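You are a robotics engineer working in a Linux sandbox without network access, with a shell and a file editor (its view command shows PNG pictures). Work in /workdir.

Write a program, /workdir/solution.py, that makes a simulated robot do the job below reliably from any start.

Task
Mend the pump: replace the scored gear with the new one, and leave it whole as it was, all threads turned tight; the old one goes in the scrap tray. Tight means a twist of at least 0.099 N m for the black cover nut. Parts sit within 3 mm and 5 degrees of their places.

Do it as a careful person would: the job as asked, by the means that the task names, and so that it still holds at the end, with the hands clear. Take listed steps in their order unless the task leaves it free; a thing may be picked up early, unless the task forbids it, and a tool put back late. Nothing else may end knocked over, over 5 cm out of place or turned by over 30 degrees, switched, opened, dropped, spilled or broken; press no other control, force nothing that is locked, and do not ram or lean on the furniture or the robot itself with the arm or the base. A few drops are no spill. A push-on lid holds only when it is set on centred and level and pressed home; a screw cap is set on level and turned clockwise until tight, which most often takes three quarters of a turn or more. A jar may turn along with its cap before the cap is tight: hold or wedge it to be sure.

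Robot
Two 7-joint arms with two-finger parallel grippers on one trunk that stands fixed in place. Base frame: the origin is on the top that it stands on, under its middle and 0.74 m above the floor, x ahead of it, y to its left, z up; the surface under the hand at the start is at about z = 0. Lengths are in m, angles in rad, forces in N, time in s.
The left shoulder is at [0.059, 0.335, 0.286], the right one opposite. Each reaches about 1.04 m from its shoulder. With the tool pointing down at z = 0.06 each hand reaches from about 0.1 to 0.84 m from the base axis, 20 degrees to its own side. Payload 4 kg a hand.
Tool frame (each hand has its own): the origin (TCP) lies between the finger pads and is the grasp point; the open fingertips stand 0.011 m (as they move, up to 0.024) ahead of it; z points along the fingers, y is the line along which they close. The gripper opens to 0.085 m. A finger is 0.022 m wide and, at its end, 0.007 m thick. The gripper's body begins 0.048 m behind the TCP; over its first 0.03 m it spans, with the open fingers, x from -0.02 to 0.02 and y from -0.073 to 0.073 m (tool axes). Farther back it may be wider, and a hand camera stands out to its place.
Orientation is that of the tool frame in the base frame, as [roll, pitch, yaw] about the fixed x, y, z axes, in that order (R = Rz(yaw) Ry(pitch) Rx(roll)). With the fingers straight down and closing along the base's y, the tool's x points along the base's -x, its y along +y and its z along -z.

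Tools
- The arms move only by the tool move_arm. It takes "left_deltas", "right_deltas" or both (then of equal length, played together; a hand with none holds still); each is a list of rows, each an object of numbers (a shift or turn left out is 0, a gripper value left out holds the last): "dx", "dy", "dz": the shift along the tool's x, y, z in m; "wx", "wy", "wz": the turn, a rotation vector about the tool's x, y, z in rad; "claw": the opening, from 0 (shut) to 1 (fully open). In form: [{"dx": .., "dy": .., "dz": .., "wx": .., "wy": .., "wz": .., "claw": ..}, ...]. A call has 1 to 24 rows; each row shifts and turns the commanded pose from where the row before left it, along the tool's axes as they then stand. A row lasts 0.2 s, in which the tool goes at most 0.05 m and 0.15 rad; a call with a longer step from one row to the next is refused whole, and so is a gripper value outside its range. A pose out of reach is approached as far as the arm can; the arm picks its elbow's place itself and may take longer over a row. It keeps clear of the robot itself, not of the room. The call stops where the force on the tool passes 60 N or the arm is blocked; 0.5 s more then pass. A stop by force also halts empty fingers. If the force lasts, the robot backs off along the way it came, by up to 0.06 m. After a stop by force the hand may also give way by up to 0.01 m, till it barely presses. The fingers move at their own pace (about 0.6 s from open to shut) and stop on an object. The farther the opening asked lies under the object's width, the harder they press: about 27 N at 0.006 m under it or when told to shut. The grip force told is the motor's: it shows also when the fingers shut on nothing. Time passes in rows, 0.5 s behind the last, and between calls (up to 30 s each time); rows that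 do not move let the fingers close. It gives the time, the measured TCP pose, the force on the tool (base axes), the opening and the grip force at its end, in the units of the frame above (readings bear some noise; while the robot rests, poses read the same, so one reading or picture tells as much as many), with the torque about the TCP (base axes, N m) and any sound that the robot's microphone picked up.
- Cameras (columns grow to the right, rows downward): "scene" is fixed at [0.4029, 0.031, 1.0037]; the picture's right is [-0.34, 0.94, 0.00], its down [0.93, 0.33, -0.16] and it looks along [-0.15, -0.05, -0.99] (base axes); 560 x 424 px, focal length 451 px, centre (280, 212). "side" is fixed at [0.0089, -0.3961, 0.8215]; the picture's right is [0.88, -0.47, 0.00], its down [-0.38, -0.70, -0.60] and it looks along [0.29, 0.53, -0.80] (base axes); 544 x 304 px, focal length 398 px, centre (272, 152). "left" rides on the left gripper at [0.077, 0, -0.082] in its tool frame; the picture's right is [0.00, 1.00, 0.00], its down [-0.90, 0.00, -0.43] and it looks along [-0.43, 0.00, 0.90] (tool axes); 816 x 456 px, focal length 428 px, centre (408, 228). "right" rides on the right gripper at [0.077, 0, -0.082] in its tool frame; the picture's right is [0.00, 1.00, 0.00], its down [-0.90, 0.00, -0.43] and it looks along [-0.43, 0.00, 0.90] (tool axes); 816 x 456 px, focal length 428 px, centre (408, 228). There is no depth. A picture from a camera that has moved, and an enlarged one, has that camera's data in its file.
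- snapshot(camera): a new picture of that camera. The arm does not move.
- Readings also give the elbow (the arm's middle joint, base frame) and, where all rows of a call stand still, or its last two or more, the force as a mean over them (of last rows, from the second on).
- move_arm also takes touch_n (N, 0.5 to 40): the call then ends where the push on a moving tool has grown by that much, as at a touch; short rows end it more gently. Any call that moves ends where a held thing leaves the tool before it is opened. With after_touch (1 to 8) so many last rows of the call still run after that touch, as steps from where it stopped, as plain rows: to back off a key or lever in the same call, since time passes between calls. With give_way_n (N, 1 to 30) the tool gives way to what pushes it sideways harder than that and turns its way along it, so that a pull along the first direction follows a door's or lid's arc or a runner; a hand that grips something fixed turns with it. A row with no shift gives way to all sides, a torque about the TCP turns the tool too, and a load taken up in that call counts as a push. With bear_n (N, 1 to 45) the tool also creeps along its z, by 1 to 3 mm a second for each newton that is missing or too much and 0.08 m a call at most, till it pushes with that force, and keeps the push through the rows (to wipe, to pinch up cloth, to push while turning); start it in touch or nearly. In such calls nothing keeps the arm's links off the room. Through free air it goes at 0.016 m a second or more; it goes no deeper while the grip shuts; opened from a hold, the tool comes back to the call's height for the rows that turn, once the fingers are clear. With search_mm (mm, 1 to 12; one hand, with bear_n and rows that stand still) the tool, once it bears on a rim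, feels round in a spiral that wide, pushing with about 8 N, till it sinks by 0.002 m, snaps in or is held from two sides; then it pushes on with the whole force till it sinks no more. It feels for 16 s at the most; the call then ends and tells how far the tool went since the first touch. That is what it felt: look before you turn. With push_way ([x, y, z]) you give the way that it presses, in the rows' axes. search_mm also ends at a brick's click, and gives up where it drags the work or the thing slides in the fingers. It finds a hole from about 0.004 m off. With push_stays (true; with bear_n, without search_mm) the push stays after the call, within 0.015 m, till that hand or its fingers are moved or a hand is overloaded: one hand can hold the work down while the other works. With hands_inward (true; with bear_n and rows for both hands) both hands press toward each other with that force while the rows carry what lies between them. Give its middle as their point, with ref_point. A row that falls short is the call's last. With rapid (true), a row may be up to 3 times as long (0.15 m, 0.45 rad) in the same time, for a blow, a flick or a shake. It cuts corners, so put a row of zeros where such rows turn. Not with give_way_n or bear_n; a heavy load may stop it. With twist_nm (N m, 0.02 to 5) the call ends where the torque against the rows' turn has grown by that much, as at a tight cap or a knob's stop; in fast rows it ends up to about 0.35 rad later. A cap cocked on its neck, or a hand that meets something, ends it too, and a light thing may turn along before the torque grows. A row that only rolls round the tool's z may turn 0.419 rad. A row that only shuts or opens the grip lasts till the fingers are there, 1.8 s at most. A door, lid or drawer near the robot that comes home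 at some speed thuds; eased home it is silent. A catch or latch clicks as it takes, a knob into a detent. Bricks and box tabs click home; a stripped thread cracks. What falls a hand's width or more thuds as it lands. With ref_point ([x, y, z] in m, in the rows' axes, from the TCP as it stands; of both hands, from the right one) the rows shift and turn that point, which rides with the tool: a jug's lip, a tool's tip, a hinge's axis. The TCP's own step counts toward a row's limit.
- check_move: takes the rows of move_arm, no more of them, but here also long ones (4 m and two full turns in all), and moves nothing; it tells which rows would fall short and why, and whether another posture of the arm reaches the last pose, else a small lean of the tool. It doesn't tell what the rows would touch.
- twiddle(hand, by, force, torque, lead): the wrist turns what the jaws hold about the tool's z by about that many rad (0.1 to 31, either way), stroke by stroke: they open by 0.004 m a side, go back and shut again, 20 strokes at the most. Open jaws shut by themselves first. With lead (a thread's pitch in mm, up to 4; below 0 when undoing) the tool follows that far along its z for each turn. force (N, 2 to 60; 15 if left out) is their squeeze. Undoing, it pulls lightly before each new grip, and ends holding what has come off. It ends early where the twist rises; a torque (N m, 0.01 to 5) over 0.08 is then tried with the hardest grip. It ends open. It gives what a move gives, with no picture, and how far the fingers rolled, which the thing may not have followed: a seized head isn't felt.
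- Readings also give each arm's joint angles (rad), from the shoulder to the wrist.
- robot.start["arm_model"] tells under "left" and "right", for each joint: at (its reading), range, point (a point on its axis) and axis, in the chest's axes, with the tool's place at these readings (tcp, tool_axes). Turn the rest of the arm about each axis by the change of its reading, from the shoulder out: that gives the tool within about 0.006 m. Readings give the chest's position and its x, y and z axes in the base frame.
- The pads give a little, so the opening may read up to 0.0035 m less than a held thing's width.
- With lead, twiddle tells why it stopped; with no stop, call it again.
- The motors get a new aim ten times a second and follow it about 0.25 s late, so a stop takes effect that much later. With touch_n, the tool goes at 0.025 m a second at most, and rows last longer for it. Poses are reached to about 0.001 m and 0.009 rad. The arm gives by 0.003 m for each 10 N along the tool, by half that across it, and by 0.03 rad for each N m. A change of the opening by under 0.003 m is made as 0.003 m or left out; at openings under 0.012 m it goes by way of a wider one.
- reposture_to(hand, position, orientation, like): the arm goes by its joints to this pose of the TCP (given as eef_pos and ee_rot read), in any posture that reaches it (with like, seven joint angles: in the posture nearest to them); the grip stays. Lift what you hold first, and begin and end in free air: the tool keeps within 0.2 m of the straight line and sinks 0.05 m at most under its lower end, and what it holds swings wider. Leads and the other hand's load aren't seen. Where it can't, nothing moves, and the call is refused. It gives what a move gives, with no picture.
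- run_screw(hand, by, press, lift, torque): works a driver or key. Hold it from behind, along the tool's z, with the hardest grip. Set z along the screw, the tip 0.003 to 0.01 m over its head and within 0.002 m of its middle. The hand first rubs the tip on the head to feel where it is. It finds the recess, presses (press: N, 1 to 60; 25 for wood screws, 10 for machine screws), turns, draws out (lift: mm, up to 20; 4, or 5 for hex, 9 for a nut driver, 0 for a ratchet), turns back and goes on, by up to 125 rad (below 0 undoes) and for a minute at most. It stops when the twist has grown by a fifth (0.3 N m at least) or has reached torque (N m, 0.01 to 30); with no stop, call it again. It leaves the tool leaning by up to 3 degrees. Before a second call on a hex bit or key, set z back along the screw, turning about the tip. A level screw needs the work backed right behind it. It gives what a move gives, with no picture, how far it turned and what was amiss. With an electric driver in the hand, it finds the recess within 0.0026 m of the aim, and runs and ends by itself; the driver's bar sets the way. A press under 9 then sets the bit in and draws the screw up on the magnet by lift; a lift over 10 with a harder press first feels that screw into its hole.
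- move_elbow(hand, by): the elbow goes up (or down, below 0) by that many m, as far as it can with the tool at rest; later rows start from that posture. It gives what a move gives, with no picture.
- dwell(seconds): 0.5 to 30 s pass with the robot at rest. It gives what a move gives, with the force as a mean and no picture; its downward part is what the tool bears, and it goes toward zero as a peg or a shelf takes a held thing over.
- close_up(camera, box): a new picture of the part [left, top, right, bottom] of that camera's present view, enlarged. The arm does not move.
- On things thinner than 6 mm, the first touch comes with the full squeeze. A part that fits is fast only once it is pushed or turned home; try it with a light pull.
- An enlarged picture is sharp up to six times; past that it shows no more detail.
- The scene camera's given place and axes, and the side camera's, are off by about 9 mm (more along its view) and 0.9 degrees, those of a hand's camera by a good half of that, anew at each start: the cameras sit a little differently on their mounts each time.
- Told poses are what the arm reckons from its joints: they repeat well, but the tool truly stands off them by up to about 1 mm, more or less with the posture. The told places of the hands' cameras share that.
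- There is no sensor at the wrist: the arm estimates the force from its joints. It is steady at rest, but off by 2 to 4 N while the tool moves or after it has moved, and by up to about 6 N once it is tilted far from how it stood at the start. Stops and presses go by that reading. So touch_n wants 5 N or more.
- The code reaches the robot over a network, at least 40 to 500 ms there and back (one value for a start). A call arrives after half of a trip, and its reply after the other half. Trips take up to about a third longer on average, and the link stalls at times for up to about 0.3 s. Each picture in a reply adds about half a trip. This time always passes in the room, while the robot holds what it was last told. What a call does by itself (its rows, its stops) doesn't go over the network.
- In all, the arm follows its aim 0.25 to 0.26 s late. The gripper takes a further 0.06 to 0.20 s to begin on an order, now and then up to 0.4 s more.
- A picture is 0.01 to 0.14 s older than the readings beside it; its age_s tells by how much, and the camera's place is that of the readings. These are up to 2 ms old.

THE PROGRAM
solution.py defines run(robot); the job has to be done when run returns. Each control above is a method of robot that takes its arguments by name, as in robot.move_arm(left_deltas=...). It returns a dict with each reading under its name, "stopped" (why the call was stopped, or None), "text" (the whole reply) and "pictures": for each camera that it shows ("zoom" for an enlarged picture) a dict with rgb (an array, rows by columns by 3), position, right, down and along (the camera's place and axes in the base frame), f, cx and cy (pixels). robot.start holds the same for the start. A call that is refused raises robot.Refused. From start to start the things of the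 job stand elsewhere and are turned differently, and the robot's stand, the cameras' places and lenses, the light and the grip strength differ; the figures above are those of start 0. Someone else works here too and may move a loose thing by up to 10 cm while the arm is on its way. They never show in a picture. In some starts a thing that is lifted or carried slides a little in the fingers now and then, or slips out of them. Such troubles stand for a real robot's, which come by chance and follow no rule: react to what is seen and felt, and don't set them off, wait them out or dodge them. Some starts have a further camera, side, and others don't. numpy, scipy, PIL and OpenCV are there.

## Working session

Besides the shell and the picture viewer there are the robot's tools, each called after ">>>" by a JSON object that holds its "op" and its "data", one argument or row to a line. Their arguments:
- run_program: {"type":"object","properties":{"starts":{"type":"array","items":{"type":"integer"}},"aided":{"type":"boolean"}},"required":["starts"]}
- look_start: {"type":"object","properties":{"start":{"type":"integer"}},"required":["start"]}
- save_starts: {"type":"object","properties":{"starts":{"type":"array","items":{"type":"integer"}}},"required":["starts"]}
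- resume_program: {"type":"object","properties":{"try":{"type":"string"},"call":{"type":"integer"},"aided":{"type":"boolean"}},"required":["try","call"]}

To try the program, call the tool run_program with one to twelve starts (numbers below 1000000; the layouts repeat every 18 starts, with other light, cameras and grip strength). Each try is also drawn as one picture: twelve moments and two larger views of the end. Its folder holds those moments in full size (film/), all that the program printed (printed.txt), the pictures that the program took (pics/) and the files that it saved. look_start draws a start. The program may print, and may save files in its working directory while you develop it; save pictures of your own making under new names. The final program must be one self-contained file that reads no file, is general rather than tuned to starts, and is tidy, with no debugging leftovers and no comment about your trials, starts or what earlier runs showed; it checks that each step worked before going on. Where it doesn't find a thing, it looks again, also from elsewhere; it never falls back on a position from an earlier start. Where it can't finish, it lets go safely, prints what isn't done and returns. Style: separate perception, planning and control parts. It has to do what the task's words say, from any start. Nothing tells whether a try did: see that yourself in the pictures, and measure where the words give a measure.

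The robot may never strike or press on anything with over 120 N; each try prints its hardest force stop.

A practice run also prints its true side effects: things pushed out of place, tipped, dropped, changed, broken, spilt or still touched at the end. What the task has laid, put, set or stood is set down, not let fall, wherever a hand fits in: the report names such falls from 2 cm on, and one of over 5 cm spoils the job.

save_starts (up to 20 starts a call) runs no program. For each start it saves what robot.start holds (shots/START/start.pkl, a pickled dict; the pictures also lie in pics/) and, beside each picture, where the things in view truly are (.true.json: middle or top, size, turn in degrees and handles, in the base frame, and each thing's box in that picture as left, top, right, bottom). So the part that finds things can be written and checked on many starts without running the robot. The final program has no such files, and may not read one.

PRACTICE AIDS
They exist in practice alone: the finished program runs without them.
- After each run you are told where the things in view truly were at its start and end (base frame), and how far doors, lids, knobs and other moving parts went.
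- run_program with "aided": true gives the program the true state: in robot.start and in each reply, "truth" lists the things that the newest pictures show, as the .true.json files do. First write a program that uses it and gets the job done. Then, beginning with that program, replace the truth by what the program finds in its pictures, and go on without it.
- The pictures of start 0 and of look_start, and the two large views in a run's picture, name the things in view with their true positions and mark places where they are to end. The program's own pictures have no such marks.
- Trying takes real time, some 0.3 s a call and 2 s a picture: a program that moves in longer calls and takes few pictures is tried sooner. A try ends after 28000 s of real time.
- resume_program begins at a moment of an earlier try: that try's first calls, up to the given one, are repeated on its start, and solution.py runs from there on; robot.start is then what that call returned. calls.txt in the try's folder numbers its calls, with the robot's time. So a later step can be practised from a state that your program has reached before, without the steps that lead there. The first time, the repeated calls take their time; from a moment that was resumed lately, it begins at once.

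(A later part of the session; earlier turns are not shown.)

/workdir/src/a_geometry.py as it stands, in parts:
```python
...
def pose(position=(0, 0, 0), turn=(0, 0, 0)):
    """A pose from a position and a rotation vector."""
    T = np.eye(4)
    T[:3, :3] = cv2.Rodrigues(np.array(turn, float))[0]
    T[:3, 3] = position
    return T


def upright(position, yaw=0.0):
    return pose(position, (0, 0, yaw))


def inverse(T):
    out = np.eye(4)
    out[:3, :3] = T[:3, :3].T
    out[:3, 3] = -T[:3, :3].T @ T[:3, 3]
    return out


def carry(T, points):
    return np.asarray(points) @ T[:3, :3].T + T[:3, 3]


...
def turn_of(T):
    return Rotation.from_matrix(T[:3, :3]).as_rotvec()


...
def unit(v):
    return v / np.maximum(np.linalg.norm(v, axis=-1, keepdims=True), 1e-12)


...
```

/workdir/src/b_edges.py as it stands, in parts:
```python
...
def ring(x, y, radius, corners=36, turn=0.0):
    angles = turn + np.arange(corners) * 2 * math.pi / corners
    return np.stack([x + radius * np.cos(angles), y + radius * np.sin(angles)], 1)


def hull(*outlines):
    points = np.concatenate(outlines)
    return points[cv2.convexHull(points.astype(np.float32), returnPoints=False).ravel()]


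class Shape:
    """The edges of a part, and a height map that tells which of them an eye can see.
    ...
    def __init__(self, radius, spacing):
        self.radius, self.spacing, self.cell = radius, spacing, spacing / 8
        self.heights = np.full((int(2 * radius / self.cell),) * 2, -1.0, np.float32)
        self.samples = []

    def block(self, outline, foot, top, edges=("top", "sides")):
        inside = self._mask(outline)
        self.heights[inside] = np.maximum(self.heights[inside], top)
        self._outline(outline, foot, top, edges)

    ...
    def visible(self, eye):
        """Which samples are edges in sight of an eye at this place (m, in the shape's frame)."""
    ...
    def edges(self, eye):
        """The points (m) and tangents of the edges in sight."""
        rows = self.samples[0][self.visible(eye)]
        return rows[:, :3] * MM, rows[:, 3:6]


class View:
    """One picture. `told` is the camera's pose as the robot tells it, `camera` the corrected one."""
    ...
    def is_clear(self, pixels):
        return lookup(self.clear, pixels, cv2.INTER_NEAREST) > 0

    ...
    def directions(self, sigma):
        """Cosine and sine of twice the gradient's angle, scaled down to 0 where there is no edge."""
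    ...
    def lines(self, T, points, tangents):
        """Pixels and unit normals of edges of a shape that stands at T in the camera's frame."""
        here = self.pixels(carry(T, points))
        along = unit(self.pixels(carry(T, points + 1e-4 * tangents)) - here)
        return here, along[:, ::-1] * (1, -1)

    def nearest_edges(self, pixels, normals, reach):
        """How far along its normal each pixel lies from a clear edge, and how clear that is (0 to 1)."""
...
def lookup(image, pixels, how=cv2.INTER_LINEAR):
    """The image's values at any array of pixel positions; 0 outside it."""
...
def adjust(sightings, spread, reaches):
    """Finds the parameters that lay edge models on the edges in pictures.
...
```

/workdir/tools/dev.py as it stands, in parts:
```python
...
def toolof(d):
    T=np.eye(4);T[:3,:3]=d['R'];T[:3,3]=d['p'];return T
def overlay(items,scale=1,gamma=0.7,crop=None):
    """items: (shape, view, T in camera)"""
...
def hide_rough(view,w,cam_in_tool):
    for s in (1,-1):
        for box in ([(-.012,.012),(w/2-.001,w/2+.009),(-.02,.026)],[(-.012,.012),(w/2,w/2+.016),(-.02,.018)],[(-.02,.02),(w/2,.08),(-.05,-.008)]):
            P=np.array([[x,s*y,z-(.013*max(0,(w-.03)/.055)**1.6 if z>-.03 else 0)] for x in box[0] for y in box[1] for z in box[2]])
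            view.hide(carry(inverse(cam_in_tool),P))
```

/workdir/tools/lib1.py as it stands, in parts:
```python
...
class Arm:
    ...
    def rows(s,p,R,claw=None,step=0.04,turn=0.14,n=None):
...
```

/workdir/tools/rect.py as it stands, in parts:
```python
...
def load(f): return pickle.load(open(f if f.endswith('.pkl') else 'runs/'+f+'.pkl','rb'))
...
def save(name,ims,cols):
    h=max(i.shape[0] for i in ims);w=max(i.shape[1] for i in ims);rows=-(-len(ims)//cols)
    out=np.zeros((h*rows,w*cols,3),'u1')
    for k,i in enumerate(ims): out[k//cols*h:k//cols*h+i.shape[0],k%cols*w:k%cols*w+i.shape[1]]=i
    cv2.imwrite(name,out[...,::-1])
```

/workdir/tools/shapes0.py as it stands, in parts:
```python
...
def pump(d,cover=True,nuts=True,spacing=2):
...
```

View /workdir/view/a.png

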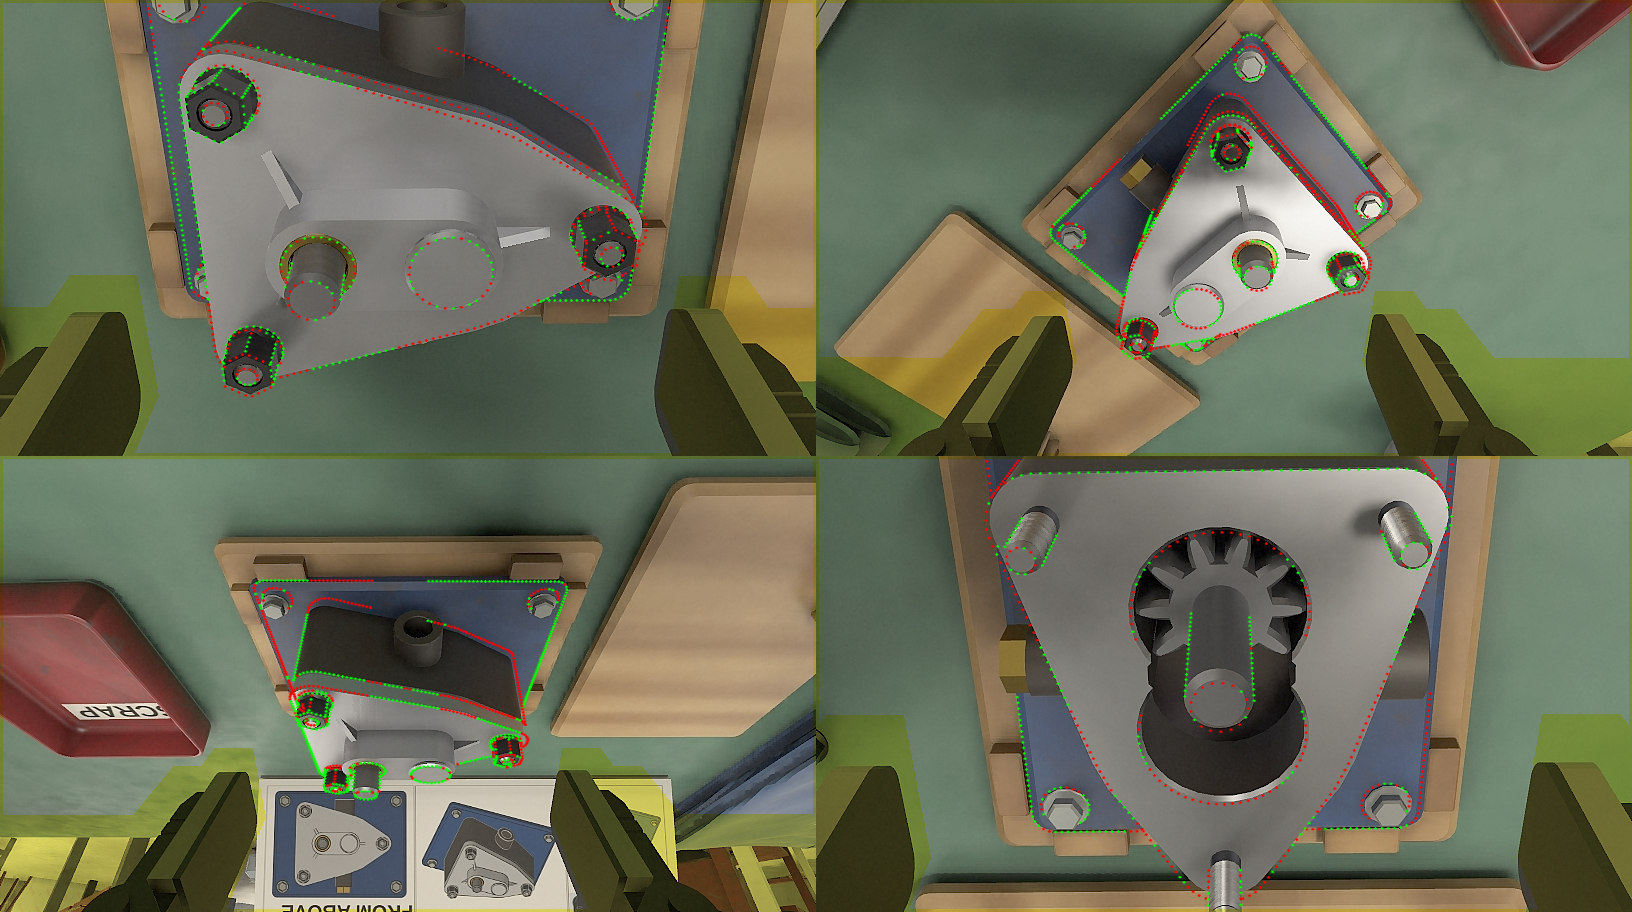

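```bash
cd /workdir && cat > tools/ba.py <<'E'
def ba(items,D,free,rounds,fixed_sigma={},verbose=True):
    """items: dicts with view, T (shape in camera), build(D)->Shape. Free per-view poses + dims."""
    D=dict(D);D0=dict(D)
    for reach in rounds:
        builds={id(i['build']):i['build'] for i in items}
        base={k:b(D) for k,b in builds.items()};der={}
        for k,b in builds.items():
            J=[]
            for n in free:
                for eps in (1e-3,-1e-3,1e-4):
                    e=dict(D);e[n]+=eps;r=b(e).samples[0]
                    if r.shape==base[k].samples[0].shape and abs(r[:,:3]-base[k].samples[0][:,:3]).max()<50*abs(eps): J.append((r[:,:3]-base[k].samples[0][:,:3])/eps);break
                else: print('no derivative',n);J.append(np.zeros((len(base[k].samples[0]),3)))
            der[k]=np.stack(J,-1)*MM
        H=np.zeros((len(free),)*2);g=np.zeros(len(free));back=[];sups=[];rms=[]
        for it in items:
            v=it['view'];sh=base[id(it['build'])]
            if not it.get('fixed'):
                T0=it['T'];x,_=adjust([(sh,v,lambda x:T0@pose(x[:3],x[3:]))],it.get('spread',[.005]*3+[.03]*3),[reach*MM*it.get('k',1)]*2);it['T']=T0@pose(x[:3],x[3:])
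            T=it['T'];idx=sh.visible(inverse(T)[:3,3]);rows=sh.samples[0][idx];P=rows[:,:3]*MM
            px,n=v.lines(T,P,rows[:,3:6]);k=v.is_clear(px) if sh.maskable else np.ones(len(px),bool);idx,P,px,n=idx[k],P[k],px[k],n[k]
            Q=carry(T,P);scale=max(2,reach*MM*it.get('k',1)*v.f/Q[:,2].mean());o,s=v.nearest_edges(px,n,scale)
            G=np.concatenate([n,-(n*Q[:,:2]).sum(1,keepdims=True)/Q[:,2:]],1)*v.f/Q[:,2:]@T[:3,:3]
            A=np.hstack([G,np.cross(P,G)]);B=np.einsum('ni,nik->nk',G,der[id(it['build'])][idx])
            w=s/(1+(o/(scale/3))**2)**2*it.get('weight',1)
            AA=A.T@(A*w[:,None])+np.diag(1/np.array(it.get('spread',[.01]*3+[.1]*3))**2)*(1e12 if it.get('fixed') else 1);AB=A.T@(B*w[:,None]);Ai=np.linalg.inv(AA)
            H+=B.T@(B*w[:,None])-AB.T@Ai@AB;g+=B.T@(w*o)-AB.T@Ai@(A.T@(w*o));back.append((Ai,AB,A.T@(w*o)))
            it['sup']=((abs(o)<1)&(s>.3)).mean();sups.append(it['sup']);rms.append(np.median(abs(o[s>.3])))
        pr=np.array([1/fixed_sigma.get(n,1.5)**2 for n in free])
        dx=np.linalg.solve(H+np.diag(pr),g-pr*np.array([D[n]-D0[n] for n in free]))
        for n,e in zip(free,dx): D[n]+=1.3*e
        for it,(Ai,AB,b) in zip(items,back):
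            x=Ai@(b-1.3*AB@dx);it['T']=it['T']@pose(x[:3],x[3:])
        if verbose: print('reach',reach,'support',np.round(np.mean(sups),3),'min',np.round(min(sups),2),'med px',np.round(np.mean(rms),3),flush=True)
    print({n:round(float(D[n]),2) for n in free})
    return D
E
cat > tools/t2.py <<'E'
exec(open('tools/dev.py').read());exec(open('tools/shapes0.py').read());exec(open('tools/ba.py').read())
STAND={**{s:(0.294,0.052) for s in(0,1,2,8,9)},**{s:(0.294,-0.018) for s in (3,4,6,10)},**{s:(0.223,-0.089) for s in (5,7,11,15)}}
bw=lambda d:pump(d);bo=lambda d:pump(d,False,False);bn=lambda d:pump(d,True,False);bc=cover
items=[]
def add(n,b,C):
    d=load(n);v=View(d);hide_rough(v,d['w'],inverse(toolof(d))@v.told);sh=b(D)
    place=lambda x:inverse(v.told@pose(x[:3],x[3:]))@C
    x,sup=adjust([(sh,v,place)],[.005]*3+[.005]*3,np.array([8,8,6,6,4,3,2,1.5,1])*MM)
    items.append(dict(name=n,view=v,T=place(x),build=b,tool=toolof(d),C=C))
for s in (0,1,2,8,9,4,5,7,11):
    for h in ('lr' if s in(0,1,2,8,9) else 'l'):
        for k in range(3): add(f'013_start{s}/{h}whole{k}z',bw,upright(STAND[s]+(0,)))
C=upright(STAND[3]+(0,))
for k in '0123': add(f'005_start3/whole{k}z',bw,C);add(f'005_start3/whole{k}',bw,C)
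add('005_start3/whole_tz',bw,C)
for k in '01': add(f'005_start3/nonuts{k}z',bn,C);add(f'006_start3/covpark{k}z',bc,upright((0.347,0.18,0.014)))
for k in '01234': add(f'006_start3/open{k}z',bo,C);add(f'006_start3/empty{k}z',bo,C);add(f'006_start3/empty{k}',bo,C)
free='sx sy ay dy iy lobe belly body cover px py pr pz bx by wr wz hole bushR bushr bushz capr capz shaft shaftc shaftz stud studz tipr pocket flange flz hexr nutz'.split()
D=ba(items,D,free,[2,2,1.5,1.5,1,1,1,.7,.7,.5,.5],dict(sx=.001,dy=.001,body=.001))
pickle.dump((D,[{k:v for k,v in i.items() if k not in('view','build')}|dict(told=i['view'].told) for i in items]),open('view/ba1.pkl','wb'))
print([(i['name'][4:],round(i['sup'],2)) for i in items if i['sup']<.6])
sel=[i for i in items if i['name'] in('005_start3/whole0z','005_start3/whole_tz','013_start1/lwhole1z','006_start3/empty1z','006_start3/covpark0z','005_start3/nonuts0z')]
save('view/a.png',[overlay([(i['build'](D),i['view'],i['T'])]) for i in sel],2)
E
time python3 tools/t2.py
```

```text
no derivative hexr
reach 2 support 0.469 min 0.16 med px 1.126
no derivative hexr
reach 2 support 0.606 min 0.21 med px 0.77
no derivative hexr
reach 1.5 support 0.759 min 0.19 med px 0.415
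no derivative hexr
reach 1.5 support 0.799 min 0.21 med px 0.322
no derivative hexr
reach 1 support 0.854 min 0.23 med px 0.24
no derivative hexr
reach 1 support 0.855 min 0.26 med px 0.228
no derivative hexr
reach 1 support 0.855 min 0.26 med px 0.226
no derivative hexr
reach 0.7 support 0.859 min 0.27 med px 0.215
no derivative hexr
reach 0.7 support 0.858 min 0.26 med px 0.209
no derivative hexr
reach 0.5 support 0.857 min 0.26 med px 0.199
no derivative hexr
reach 0.5 support 0.856 min 0.26 med px 0.195
{'sx': 38.0, 'sy': -42.99, 'ay': 51.03, 'dy': -21.0, 'iy': 11.04, 'lobe': 11.05, 'belly': 33.1, 'body': 68.0, 'cover': 76.26, 'px': 62.1, 'py': 80.1, 'pr': 6.37, 'pz': 20.66, 'bx': 50.12, 'by': 68.13, 'wr': 7.15, 'wz': 24.77, 'hole': 4.43, 'bushR': 9.23, 'bushr': 7.11, 'bushz': 93.48, 'capr': 9.99, 'capz': 95.23, 'shaft': 6.51, 'shaftc': 1.5, 'shaftz': 105.95, 'stud': 3.98, 'studz': 88.34, 'tipr': 2.62, 'pocket': 20.63, 'flange': 7.84, 'flz': 0.04, 'hexr': 7.5, 'nutz': 10.12}
[('start9/rwhole0z', np.float64(0.26)), ('start9/rwhole1z', np.float64(0.38)), ('start3/nonuts1z', np.float64(0.41))]
real	0m33.283s
user	0m33.759s
sys	0m1.568s
```

View /workdir/view/a.png

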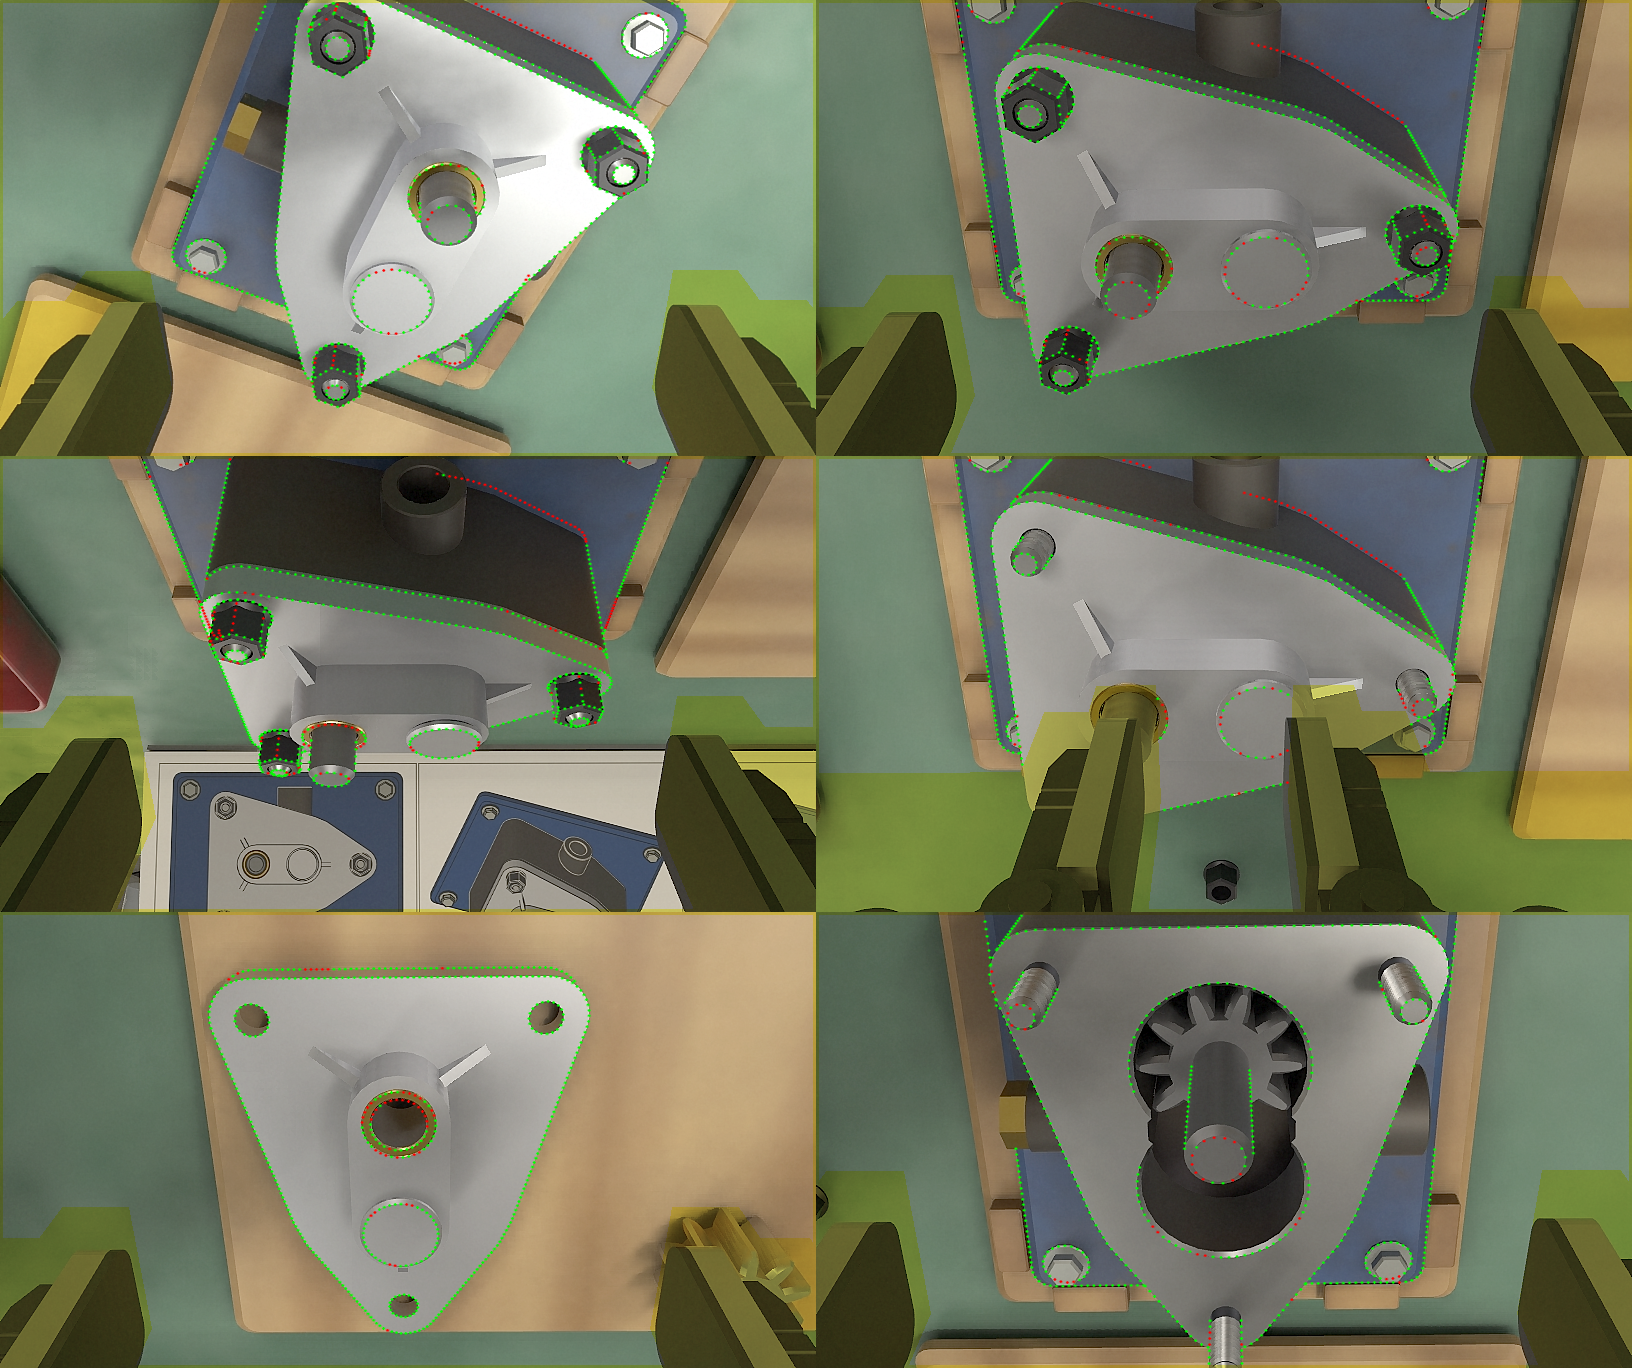

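```bash
cd /workdir && cat > tools/t3.py <<'E'
exec(open('tools/dev.py').read())
from scipy.optimize import least_squares
D,items=pickle.load(open('view/ba1.pkl','rb'))
def vec(T): return np.r_[T[:3,3],turn_of(T)]
def P(x): return pose(x[:3],x[3:])
for grp,sel in (('005',[i for i in items if i['name'].startswith('005') and i['sup']>.6]),('006',[i for i in items if i['name'].startswith('006') and 'cov' not in i['name'] and i['sup']>.6])):
  for key in ('told','tool'):
    M0=np.eye(4) if key=='told' else inverse(sel[0]['tool'])@sel[0]['told']
    def res(x,raw=False):
        M=M0@P(x[:6]);C=sel[0]['C']@P(x[6:]);out=[]
        for i in sel:
            E=pose((0,0,-.08))@inverse(C)@i[key]@M@i['T']@pose((0,0,.08));out.append(vec(E))
        out=np.array(out)
        return out if raw else np.r_[(out/([.0003]*3+[.002]*3)).ravel(),x[:3]/.005,x[8]/.002]
    r=least_squares(res,np.zeros(12));o=res(r.x,True)*1e3
    print(grp,key,'mount',r.x[:6]*1e3,'pump',r.x[6:]*1e3,'rms',o.std(0))
    if grp=='005' or 1:
        for i,e in zip(sel,o):
            if i['name'][-1]=='z': print('   ',i['name'][11:],np.round(e,2))
E
python3 tools/t3.py
```

```text
005 told mount [ 3.117 -0.834 -5.871  8.182 -8.662  7.918] pump [ 0.098  0.139  1.808  0.475 -1.714 -1.655] rms [0.481 0.344 0.23  0.304 0.817 0.371]
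    whole0z [ 0.32 -0.06  0.02 -0.13 -0.12  0.14]
    whole1z [ 0.05  0.25  0.11 -0.24  0.21 -0.09]
    whole2z [-0.11  0.06  0.02 -0.39 -0.29  0.19]
    whole3z [ 0.45 -0.12  0.2  -0.07 -0.62  0.81]
    whole_tz [ 0.05  0.11  0.21  0.19  1.51 -0.07]
    nonuts0z [-1.25 -0.91 -0.12  0.02  0.58 -0.62]
005 tool mount [ 3.448 -0.517 -4.054  9.085 -7.426  8.061] pump [ 0.913  0.577  0.365  0.738 -1.667  0.142] rms [0.462 0.307 0.119 0.399 0.722 1.49 ]
    whole0z [ 0.43  0.09 -0.13  0.78  0.73 -1.26]
    whole1z [-0.27  0.33  0.   -0.23  0.76 -0.16]
    whole2z [ 0.32  0.05  0.2  -0.14 -0.21 -0.29]
    whole3z [ 0.25 -0.22  0.02 -0.07 -0.68  3.31]
    whole_tz [-0.03 -0.3   0.24 -0.89  1.12  0.02]
    nonuts0z [-1.15 -0.58 -0.04  0.01 -1.03  0.38]
006 told mount [ -0.227  -2.075  -3.831   7.064   4.145 -19.27 ] pump [-1.085 -0.843 -0.485  0.551 -1.113 28.672] rms [0.095 0.115 0.164 0.805 1.028 0.367]
    open0z [-0.16  0.1  -0.05  0.58 -0.42 -0.05]
    empty0z [ 0.05 -0.13  0.01  0.56 -0.26 -0.22]
    open1z [-0.17 -0.16  0.01 -1.74 -0.66  0.22]
    empty1z [ 0.08  0.14  0.17 -1.41 -0.89  0.38]
    open2z [ 0.08  0.01 -0.26  0.6   0.74 -0.35]
    empty2z [ 0.01 -0.13  0.18  0.45  1.47  0.12]
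    open3z [ 0.03 -0.05 -0.17 -0.63 -0.   -0.28]
    empty3z [ 0.07  0.16 -0.28 -0.2   0.02  0.05]
    open4z [-0.1  -0.1  -0.05  1.14  0.41 -0.35]
    empty4z [-0.08 -0.06  0.14  1.11  0.33 -0.15]
006 tool mount [ 0.297 -1.704 -3.504  7.329  3.056 -9.327] pump [-0.463 -0.713 -0.34   0.502 -0.738 18.831] rms [0.294 0.129 0.221 1.511 1.496 2.614]
    open0z [-0.39 -0.02 -0.36  3.9  -0.64  0.33]
    empty0z [ 0.45  0.14 -0.16 -1.82 -1.22  1.3 ]
    open1z [-0.31  0.04  0.21 -0.53 -1.84  3.36]
    empty1z [-0.37 -0.2  -0.24 -1.25  1.05  1.88]
    open2z [ 0.1  -0.12 -0.15  0.19  1.42  3.59]
    empty2z [ 0.17  0.07 -0.2  -0.2   1.04  3.25]
    open3z [ 0.21  0.1   0.2  -1.31 -0.7  -3.33]
    empty3z [ 0.17  0.18  0.31 -0.43 -0.95 -3.1 ]
    open4z [-0.36 -0.01 -0.04  2.06  1.32 -4.62]
    empty4z [-0.24 -0.18  0.25  1.52  1.36 -3.58]
```

```bash
cd /workdir
cat > tools/ba.py <<'E'
def ba(groups,D,free,rounds,fixed_sigma={},verbose=True,gain=1.2):
    """groups: dict(T=frame in camera, items=[(view,build,local)], spread). Free pose per group + dims."""
    D=dict(D);D0=dict(D)
    for reach in rounds:
        builds={id(b):b for g in groups for _,b,_ in g['items']}
        base={k:b(D) for k,b in builds.items()};der={}
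        for k,b in builds.items():
            J=[]
            for n in free:
                for eps in (1e-3,-1e-3,1e-4):
                    e=dict(D);e[n]+=eps;r=b(e).samples[0]
                    if r.shape==base[k].samples[0].shape and abs(r[:,:3]-base[k].samples[0][:,:3]).max()<50*abs(eps): J.append((r[:,:3]-base[k].samples[0][:,:3])/eps);break
                else: print('no derivative',n);J.append(np.zeros((len(base[k].samples[0]),3)))
            der[k]=np.stack(J,-1)*MM
        H=np.zeros((len(free),)*2);g=np.zeros(len(free));back=[];sups=[];rms=[]
        for G in groups:
            T0=G['T'];sp=np.array(G.get('spread',[.005]*3+[.03]*3))
            x,_=adjust([(base[id(b)],v,lambda x,L=loc(D):T0@pose(x[:3],x[3:])@L) for v,b,loc in G['items']],sp,[reach*MM]*2);T=G['T']=T0@pose(x[:3],x[3:])
            As=[];Bs=[];ws=[];os_=[];ss=[]
            for v,b,loc in G['items']:
                sh=base[id(b)];L=loc(D);idx=sh.visible(inverse(T@L)[:3,3]);rows=sh.samples[0][idx];P0=rows[:,:3]*MM
                px,n=v.lines(T@L,P0,rows[:,3:6]);k=v.is_clear(px) if sh.maskable else np.all((px>3)&(px<(812,452)),1);idx,P0,px,n=idx[k],P0[k],px[k],n[k]
                if len(px)<5: continue
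                P=carry(L,P0);Q=carry(T,P);scale=max(2,reach*MM*v.f/Q[:,2].mean());o,s=v.nearest_edges(px,n,scale)
                Gr=np.concatenate([n,-(n*Q[:,:2]).sum(1,keepdims=True)/Q[:,2:]],1)*v.f/Q[:,2:]@T[:3,:3]
                dP=np.einsum('ij,njk->nik',L[:3,:3],der[id(b)][idx])+np.stack([(carry(loc({**D,m:D[m]+1e-3}),P0)-P)/1e-3 for m in free],-1)
                As.append(np.hstack([Gr,np.cross(P,Gr)]));Bs.append(np.einsum('ni,nik->nk',Gr,dP));ws.append(s/(1+(o/(scale/3))**2)**2);os_.append(o);ss.append(s)
            A,B,w,o,s=map(np.concatenate,(As,Bs,ws,os_,ss))
            AA=A.T@(A*w[:,None])+np.diag(1/(sp*2)**2);AB=A.T@(B*w[:,None]);Ai=np.linalg.inv(AA)
            H+=B.T@(B*w[:,None])-AB.T@Ai@AB;g+=B.T@(w*o)-AB.T@Ai@(A.T@(w*o));back.append((Ai,AB,A.T@(w*o)))
            G['sup']=((abs(o)<1)&(s>.3)).mean();sups.append(G['sup']);rms.append(np.median(abs(o[s>.3])))
        pr=np.array([1/fixed_sigma.get(n,1.5)**2 for n in free])
        dx=np.linalg.solve(H+np.diag(pr),g-pr*np.array([D[n]-D0[n] for n in free]))
        for n,e in zip(free,dx): D[n]+=gain*e
        for G,(Ai,AB,b) in zip(groups,back):
            x=Ai@(b-gain*AB@dx);G['T']=G['T']@pose(x[:3],x[3:])
        if verbose: print('reach',reach,'support',np.round(np.mean(sups),3),'min',np.round(min(sups),2),'med px',np.round(np.mean(rms),3),flush=True)
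    print({n:round(float(D[n]),2) for n in free})
    return D
def show(G,D,k=None,**kw):
    views=[]
    for v,_,_ in G['items']:
        if v not in views: views.append(v)
    return [overlay([(b(D),v,G['T']@loc(D)) for u,b,loc in G['items'] if u is v],**kw) for v in (views if k is None else [views[j] for j in k])]
E
cat > tools/pads0.py <<'E'
F=dict(half=11,length=37.5,round=4,skin=1.6,thick=7,z20=24.3,z40=22.6,z85=11,g20=0,g40=0,g85=0,s20=0,s40=0,s85=0)
def pad(d):
    # shape x = tool x, shape y = tool z from the tip, shape z = toward the middle
    s=Shape(40,0.8);s.maskable=False;r=d['round'];h=d['half']
    out=hull(ring(h-r,-r,r,32),ring(r-h,-r,r,32),np.array([[h,-d['length']],[-h,-d['length']]]))
    s.block(out,-d['thick'],-d['skin'],('foot','sides'));s.block(out,-d['skin'],0,('foot','top'))
    q=s.samples[0];s.samples=[q[(q[:,1]>.01-d['length'])|((abs(q[:,0])>h-.01)&(q[:,5]>.5))]]
    return s
def padlocal(w,side):
    k=min((20,40,85),key=lambda a:abs(a-w/MM))
    def loc(d): return upright((0,0,0),0 if side>0 else math.pi)@pose((0,w/2+d[f'g{k}']*MM,d[f'z{k}']*MM),(math.pi/2+d[f's{k}']*.01,0,0))
    return loc
NOM=np.eye(4);NOM[:3,:3]=np.array([[0,1,0],[-math.cos(.4445),0,-math.sin(.4445)],[-math.sin(.4445),0,math.cos(.4445)]]).T;NOM[:3,3]=(.077,0,-.082)
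E
cat > tools/t4.py <<'E'
exec(open('tools/dev.py').read());exec(open('tools/pads0.py').read());exec(open('tools/ba.py').read())
groups=[]
for s in (0,1,2,8,9,4,5,6,7,10,11,15):
    for h in 'lr':
        items=[]
        for n in ('f40z','f85a','f85b','nutz'):
            d=load(f'013_start{s}/{h}{n}');v=View(d)
            items+=[(v,pad,padlocal(d['w'],side)) for side in (1,-1)]
        sh=pad(F);T0=inverse(NOM)
        # coarse: slide along x,y,z
        best=None
        for dx in (-4,0,4):
          for dy in (-4,0,4):
            T1=T0@pose((dx*MM,dy*MM,0))
            x,sup=adjust([(sh,v,lambda x,L=loc(F):T1@pose(x[:3],x[3:])@L) for v,b,loc in items[:6]],[.004]*3+[.008]*3,np.array([4,2,1,.5])*MM)
            if best is None or sum(sup)>best[0]: best=(sum(sup),T1@pose(x[:3],x[3:]))
        groups.append(dict(name=f'{s}{h}',T=best[1],items=items))
F=ba(groups,F,list(F),[1,1,.7,.7,.5,.5,.3,.3,.3,.2],dict(z20=.001,half=.001))
for G in groups: print(G['name'],round(G['sup'],2),np.r_[(inverse(NOM)@inverse(G['T']))[:3,3],turn_of(inverse(NOM)@inverse(G['T']))]*1e3)
pickle.dump((F,{G['name']:G['T'] for G in groups}),open('view/ba2.pkl','wb'))
save('view/a.png',show(groups[0],F)+show(groups[7],F,(0,3)),2)
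E
time python3 tools/t4.py
```

```text
reach 1 support 0.687 min 0.2 med px 0.751
reach 1 support 0.777 min 0.2 med px 0.602
reach 0.7 support 0.779 min 0.22 med px 0.486
reach 0.7 support 0.784 min 0.2 med px 0.486
reach 0.5 support 0.775 min 0.19 med px 0.431
reach 0.5 support 0.774 min 0.2 med px 0.422
reach 0.3 support 0.765 min 0.2 med px 0.351
reach 0.3 support 0.765 min 0.21 med px 0.351
reach 0.3 support 0.765 min 0.2 med px 0.346
reach 0.2 support 0.759 min 0.2 med px 0.297
{'half': 11.0, 'length': 37.5, 'round': 4.91, 'skin': 1.6, 'thick': 7.0, 'z20': 24.3, 'z40': 22.72, 'z85': 11.14, 'g20': 0.1, 'g40': 0.11, 'g85': 0.15, 's20': 0.05, 's40': 0.0, 's85': 0.01}
0l 0.84 [-4.903 -1.075  3.231 -5.224 -0.242 -1.402]
0r 0.29 [-5.981  0.912  0.456  3.483  0.074 -4.792]
1l 0.87 [-1.278 -2.181 -7.005 -6.38   0.081 -4.429]
1r 0.89 [ -3.129   1.724   5.105  -3.444  -6.866 -11.61 ]
2l 0.91 [ 6.417  6.194 -1.179  3.694 -7.445  1.734]
2r 0.8 [-3.221 -0.122 -3.495 -6.07  -7.85   3.838]
8l 0.32 [ -6.808   6.756  -8.994   0.371  20.756 -40.551]
8r 0.73 [ 1.08  -4.382  0.173 -3.363 -5.918 -6.968]
9l 0.82 [-1.061 -2.033 -8.962  0.319 -0.957  2.511]
9r 0.83 [ 0.447  6.021  5.558  0.701 -9.574 -7.089]
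4l 0.72 [-0.51   0.694  2.137 -7.238 -3.14  -3.407]
4r 0.83 [-0.298 -3.362 -3.085 -5.06   4.793  5.614]
5l 0.71 [-5.317  3.584 -8.514 18.788  4.107 -4.682]
5r 0.98 [-3.386 -1.831  0.016 -9.299  4.939  3.156]
6l 0.9 [-1.403 -0.07   5.226 -4.109 -1.019 -0.528]
6r 0.91 [ 4.724  1.66  -3.119 -6.722 -6.205  3.204]
7l 0.61 [ 3.635  0.11   7.556 -0.958 -4.901 -5.486]
7r 0.89 [-2.706  2.804  4.914 -6.371 -9.356  2.203]
10l 0.84 [ -2.396  -2.864   4.37    0.785   5.644 -14.1  ]
10r 0.97 [ 2.299  0.965  6.873 -0.162  2.798 -3.839]
11l 0.35 [ -1.088   1.444  -5.404   0.946 -18.619  36.679]
11r 0.99 [-0.77   3.804  1.931  1.688 -0.444  1.964]
15l 0.2 [-4.605  4.352  4.649  7.99  -4.303 -5.756]
15r 0.98 [ 1.31   1.741  4.149  0.595 -7.169 -3.477]
real	0m12.700s
user	0m11.182s
sys	0m1.614s
```

View /workdir/view/a.png

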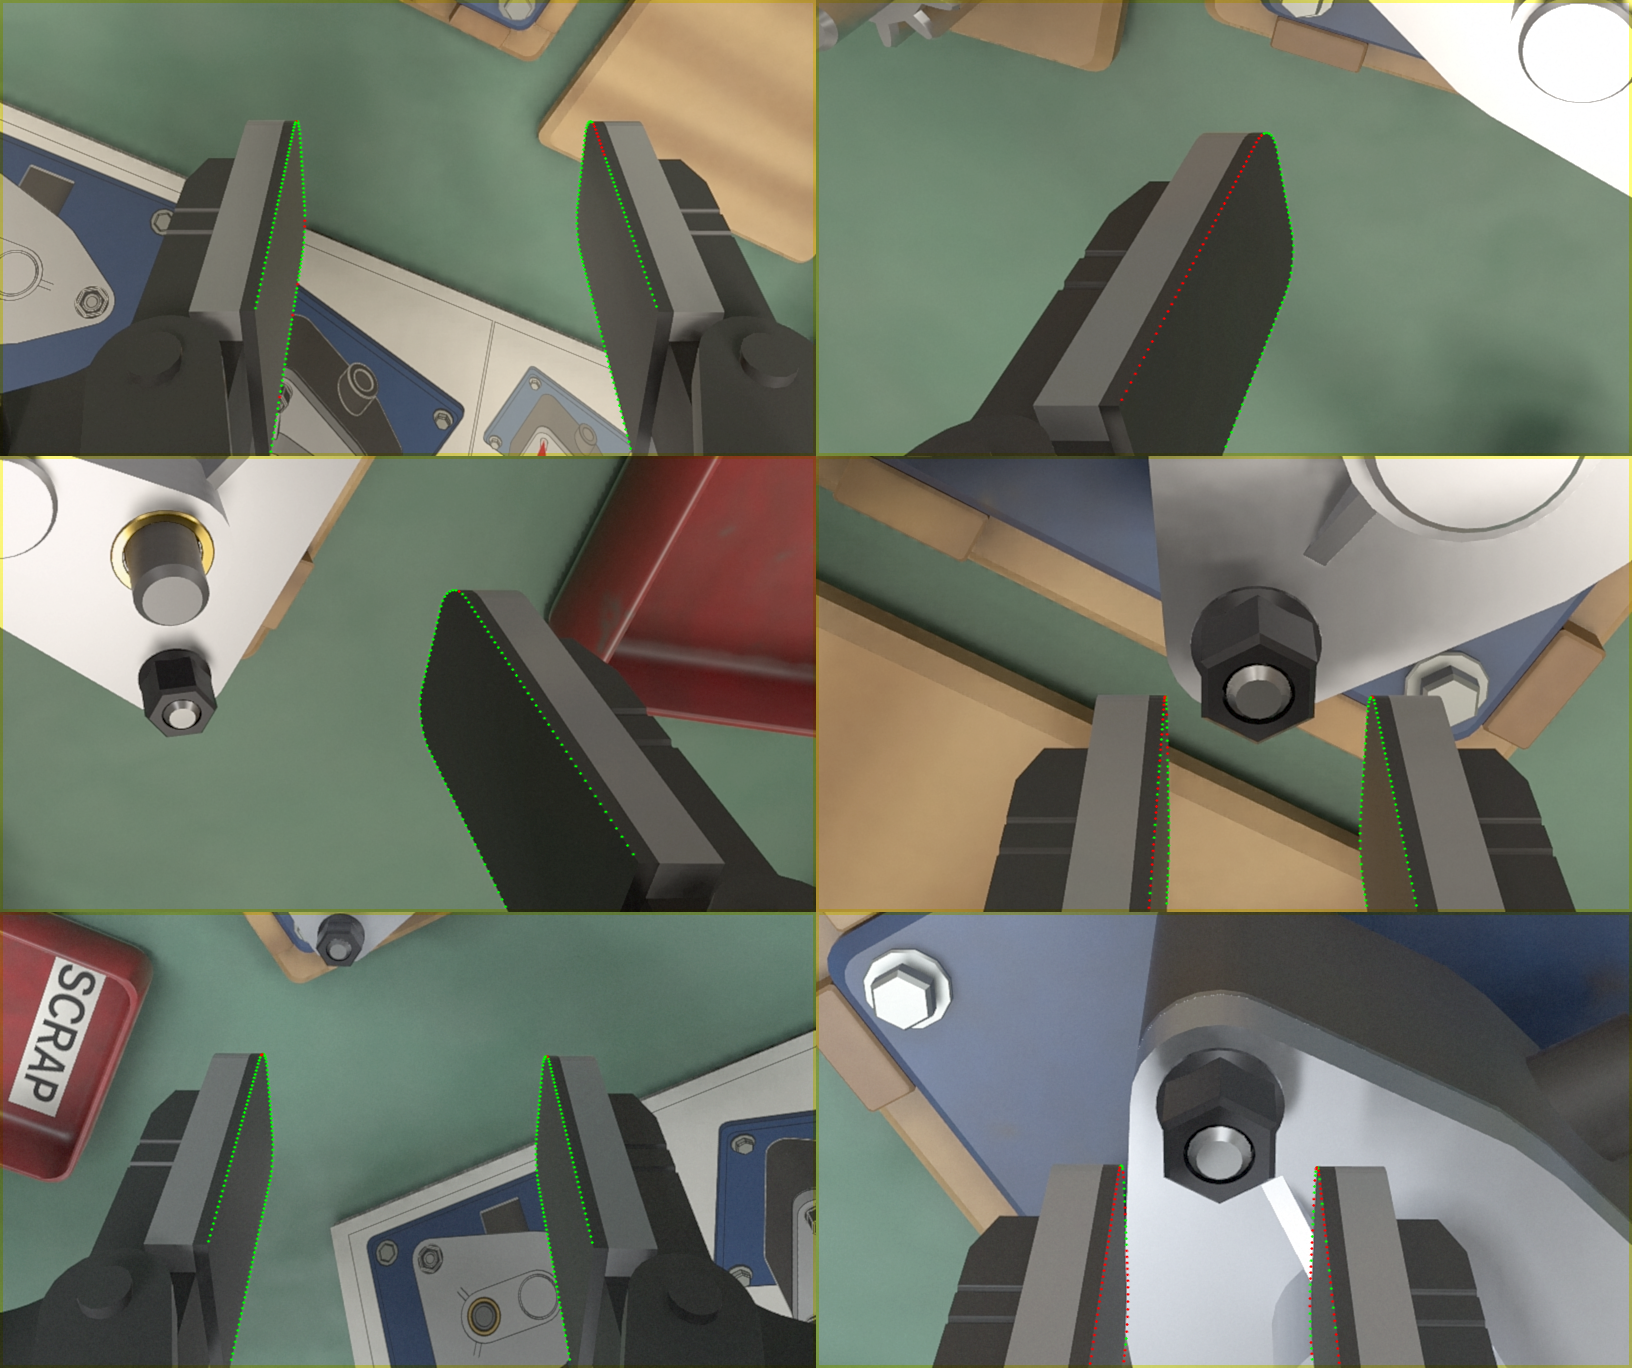

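```bash
cd /workdir && sed -i 's/(int(2 \* radius \/ self.cell),) \* 2, -1.0, np.float32/(int(2 * radius \/ self.cell),) * 2, -np.inf, np.float32/' src/b_edges.py && cat >> src/b_edges.py <<'E'


def agreement(shape, view, poses, tolerance, most=200):
    """For each pose (camera's frame): how well the picture's edges run along the shape's."""
    middle = poses[np.argmin(np.abs(poses - poses.mean(0)).sum((1, 2)))]
    points, tangents = shape.edges(inverse(middle)[:3, 3])
    pick = np.linspace(0, len(points) - 1, min(most, len(points))).astype(int)
    turns, places = poses[:, :3, :3].transpose(0, 2, 1).astype(np.float32), poses[:, None, :3, 3]
    here = points[pick] @ turns + places
    pixels = view.pixels(here)
    along = unit(view.pixels(here + 1e-4 * (tangents[pick] @ turns)) - pixels)
    field = lookup(view.directions(tolerance * view.f / middle[2, 3]), pixels)
    votes = field[..., 0] * (1 - 2 * along[..., 0] ** 2) - 2 * field[..., 1] * along[..., 0] * along[..., 1]
    return (votes * view.is_clear(pixels) if shape.maskable else votes).mean(1)


def grid(spans, steps):
    """All combinations of evenly spaced values within plus or minus each span."""
    axes = [np.linspace(-span, span, 2 * math.ceil(span / step - 1e-6) + 1) for span, step in zip(spans, steps)]
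    return np.stack(np.meshgrid(*axes, indexing="ij"), -1).reshape(-1, len(axes))


def poses_of(changes):
    """Poses from rows of a shift and a rotation vector."""
    out = np.tile(np.eye(4), (len(changes), 1, 1))
    out[:, :3, :3] = Rotation.from_rotvec(changes[:, 3:]).as_matrix()
    out[:, :3, 3] = changes[:, :3]
    return out
E
cat > tools/t4.py <<'E'
exec(open('tools/dev.py').read());exec(open('tools/pads0.py').read());exec(open('tools/ba.py').read())
groups=[];F.update(round=4.9,z40=22.7,z85=11.1)
for s in (0,1,2,8,9,4,5,6,7,10,11,15):
    for h in 'lr':
        items=[]
        for n in ('f40z','f85a','f85b','nutz'):
            d=load(f'013_start{s}/{h}{n}');v=View(d)
            items+=[(v,pad,padlocal(d['w'],side)) for side in (1,-1)]
        sh=pad(F);T0=inverse(NOM);t=time.time()
        d=load(f'013_start{s}/{h}whole0');v=View(d)
        P=poses_of(grid([.012,.012,.015,0,0,0],[.001,.001,.0025,1,1,1]))@T0
        sc=sum(agreement(sh,v,P@padlocal(d['w'],side)(F),.0006,60) for side in (1,-1));T1=P[sc.argmax()]
        x,sup=adjust([(sh,v,lambda x,L=loc(F):T1@pose(x[:3],x[3:])@L) for v,b,loc in items[:6]],[.004]*3+[.008]*3,np.array([1.5,1,1,.5])*MM)
        print(s,h,round(sc.max(),2),np.round(sup,2),round(time.time()-t,2))
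        groups.append(dict(name=f'{s}{h}',T=T1@pose(x[:3],x[3:]),items=items))
F=ba(groups,F,list(F),[1,1,.7,.7,.5,.5,.3,.3,.3,.2],dict(z20=.001,half=.001))
for G in groups: print(G['name'],round(G['sup'],2),np.r_[(inverse(NOM)@inverse(G['T']))[:3,3],turn_of(inverse(NOM)@inverse(G['T']))]*1e3)
pickle.dump((F,{G['name']:G['T'] for G in groups}),open('view/ba2.pkl','wb'))
save('view/a.png',show(groups[0],F,(0,1,3))+show(groups[7],F,(3,)),2)
E
time python3 tools/t4.py
```

```text
0 l 1.13 [0.75 0.77 0.   0.58 0.8  0.  ] 0.16
0 r 1.06 [0.78 0.79 0.   0.68 0.73 0.  ] 0.16
1 l 1.2 [0.83 0.74 0.   0.63 0.77 0.  ] 0.14
1 r 1.11 [0.76 0.78 0.   0.75 0.6  0.  ] 0.15
2 l 1.14 [0.79 0.77 0.   0.81 0.7  0.  ] 0.17
2 r 1.14 [0.75 0.78 0.   0.74 0.62 0.  ] 0.16
8 l 1.22 [0.89 0.75 0.   0.65 0.68 0.  ] 0.15
8 r 1.13 [0.77 0.8  0.   0.76 0.61 0.  ] 0.15
9 l 1.21 [0.79 0.75 0.   0.67 0.69 0.  ] 0.14
9 r 1.16 [0.78 0.77 0.   0.74 0.61 0.  ] 0.14
4 l 1.08 [0.77 0.75 0.   0.82 0.81 0.  ] 0.14
4 r 1.17 [0.75 0.78 0.   0.6  0.66 0.  ] 0.15
5 l 1.22 [0.79 0.81 0.   0.73 0.77 0.  ] 0.14
5 r 1.14 [0.77 0.78 0.   0.77 0.77 0.  ] 0.14
6 l 1.03 [0.79 0.78 0.   0.8  0.79 0.  ] 0.14
6 r 1.15 [0.74 0.79 0.   0.73 0.75 0.  ] 0.14
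7 l 1.0 [0.78 0.8  0.   0.72 0.67 0.  ] 0.16
7 r 1.18 [0.88 0.81 0.   0.78 0.8  0.  ] 0.15
10 l 1.12 [0.78 0.77 0.   0.69 0.77 0.  ] 0.14
10 r 1.13 [0.8  0.83 0.   0.76 0.77 0.  ] 0.15
11 l 1.18 [0.78 0.79 0.   0.7  0.77 0.  ] 0.14
11 r 1.16 [0.77 0.8  0.   0.8  0.83 0.  ] 0.14
15 l 1.02 [0.78 0.77 0.   0.68 0.78 0.  ] 0.14
15 r 1.12 [0.76 0.79 0.   0.79 0.79 0.  ] 0.15
reach 1 support 0.636 min 0.44 med px 0.704
reach 1 support 0.9 min 0.66 med px 0.298
reach 0.7 support 0.901 min 0.66 med px 0.286
reach 0.7 support 0.902 min 0.66 med px 0.284
reach 0.5 support 0.89 min 0.65 med px 0.278
reach 0.5 support 0.889 min 0.65 med px 0.276
reach 0.3 support 0.88 min 0.65 med px 0.254
reach 0.3 support 0.878 min 0.65 med px 0.249
reach 0.3 support 0.876 min 0.65 med px 0.246
reach 0.2 support 0.868 min 0.65 med px 0.229
{'half': 11.0, 'length': 37.62, 'round': 4.93, 'skin': 1.58, 'thick': 6.63, 'z20': 24.3, 'z40': 22.61, 'z85': 11.0, 'g20': 0.1, 'g40': 0.13, 'g85': 0.17, 's20': 0.0, 's40': -0.03, 's85': -0.11}
0l 0.92 [-4.927 -0.727  2.981 -2.572 -0.219 -1.83 ]
0r 0.94 [-6.312 -3.136  0.839  2.905 -3.451  0.018]
1l 0.86 [-1.221 -1.572 -7.293 -1.145 -0.376 -4.29 ]
1r 0.92 [ -3.139   2.25    4.737   1.017  -6.872 -11.789]
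2l 0.94 [ 6.372  6.39  -1.343  4.759 -7.087  1.68 ]
2r 0.8 [-3.237  0.312 -3.847 -2.732 -7.865  3.54 ]
8l 0.88 [ -2.866   4.85  -11.733  -2.23    1.824  -1.357]
8r 0.72 [ 1.086 -4.029 -0.058 -0.937 -5.93  -6.822]
9l 0.86 [-1.099 -1.796 -9.095  1.571 -0.654  2.661]
9r 0.85 [ 0.422  6.408  5.338  3.927 -9.326 -7.041]
4l 0.68 [-0.514  1.063  1.884 -4.374 -3.091 -3.428]
4r 0.87 [-0.289 -2.75  -3.529  0.433  4.645  5.395]
5l 0.69 [-5.275  3.303 -8.538 16.101  3.833 -4.896]
5r 0.97 [-3.408 -1.393 -0.314 -5.674  5.058  2.99 ]
6l 0.93 [-1.425  0.288  4.966 -1.245 -0.893 -0.696]
6r 0.93 [ 4.749  2.136 -3.432 -2.855 -6.315  3.432]
7l 0.65 [ 3.611  0.419  7.345  1.44  -4.678 -5.541]
7r 0.89 [-2.816  3.35   4.603 -1.641 -8.531  1.832]
10l 0.74 [ -2.006  -2.511   4.141   3.234   3.111 -12.435]
10r 0.97 [ 2.352  1.373  6.622  3.321  2.484 -3.44 ]
11l 0.95 [ -5.007   2.034 -11.627   1.524  -2.727  -1.577]
11r 0.97 [-0.782  4.041  1.758  3.27  -0.386  1.822]
15l 0.93 [-7.102 -1.806  6.739  9.365 -9.876  4.543]
15r 0.96 [ 1.294  2.035  3.905  2.604 -7.026 -3.493]
real	0m10.334s
user	0m9.701s
sys	0m0.871s
```

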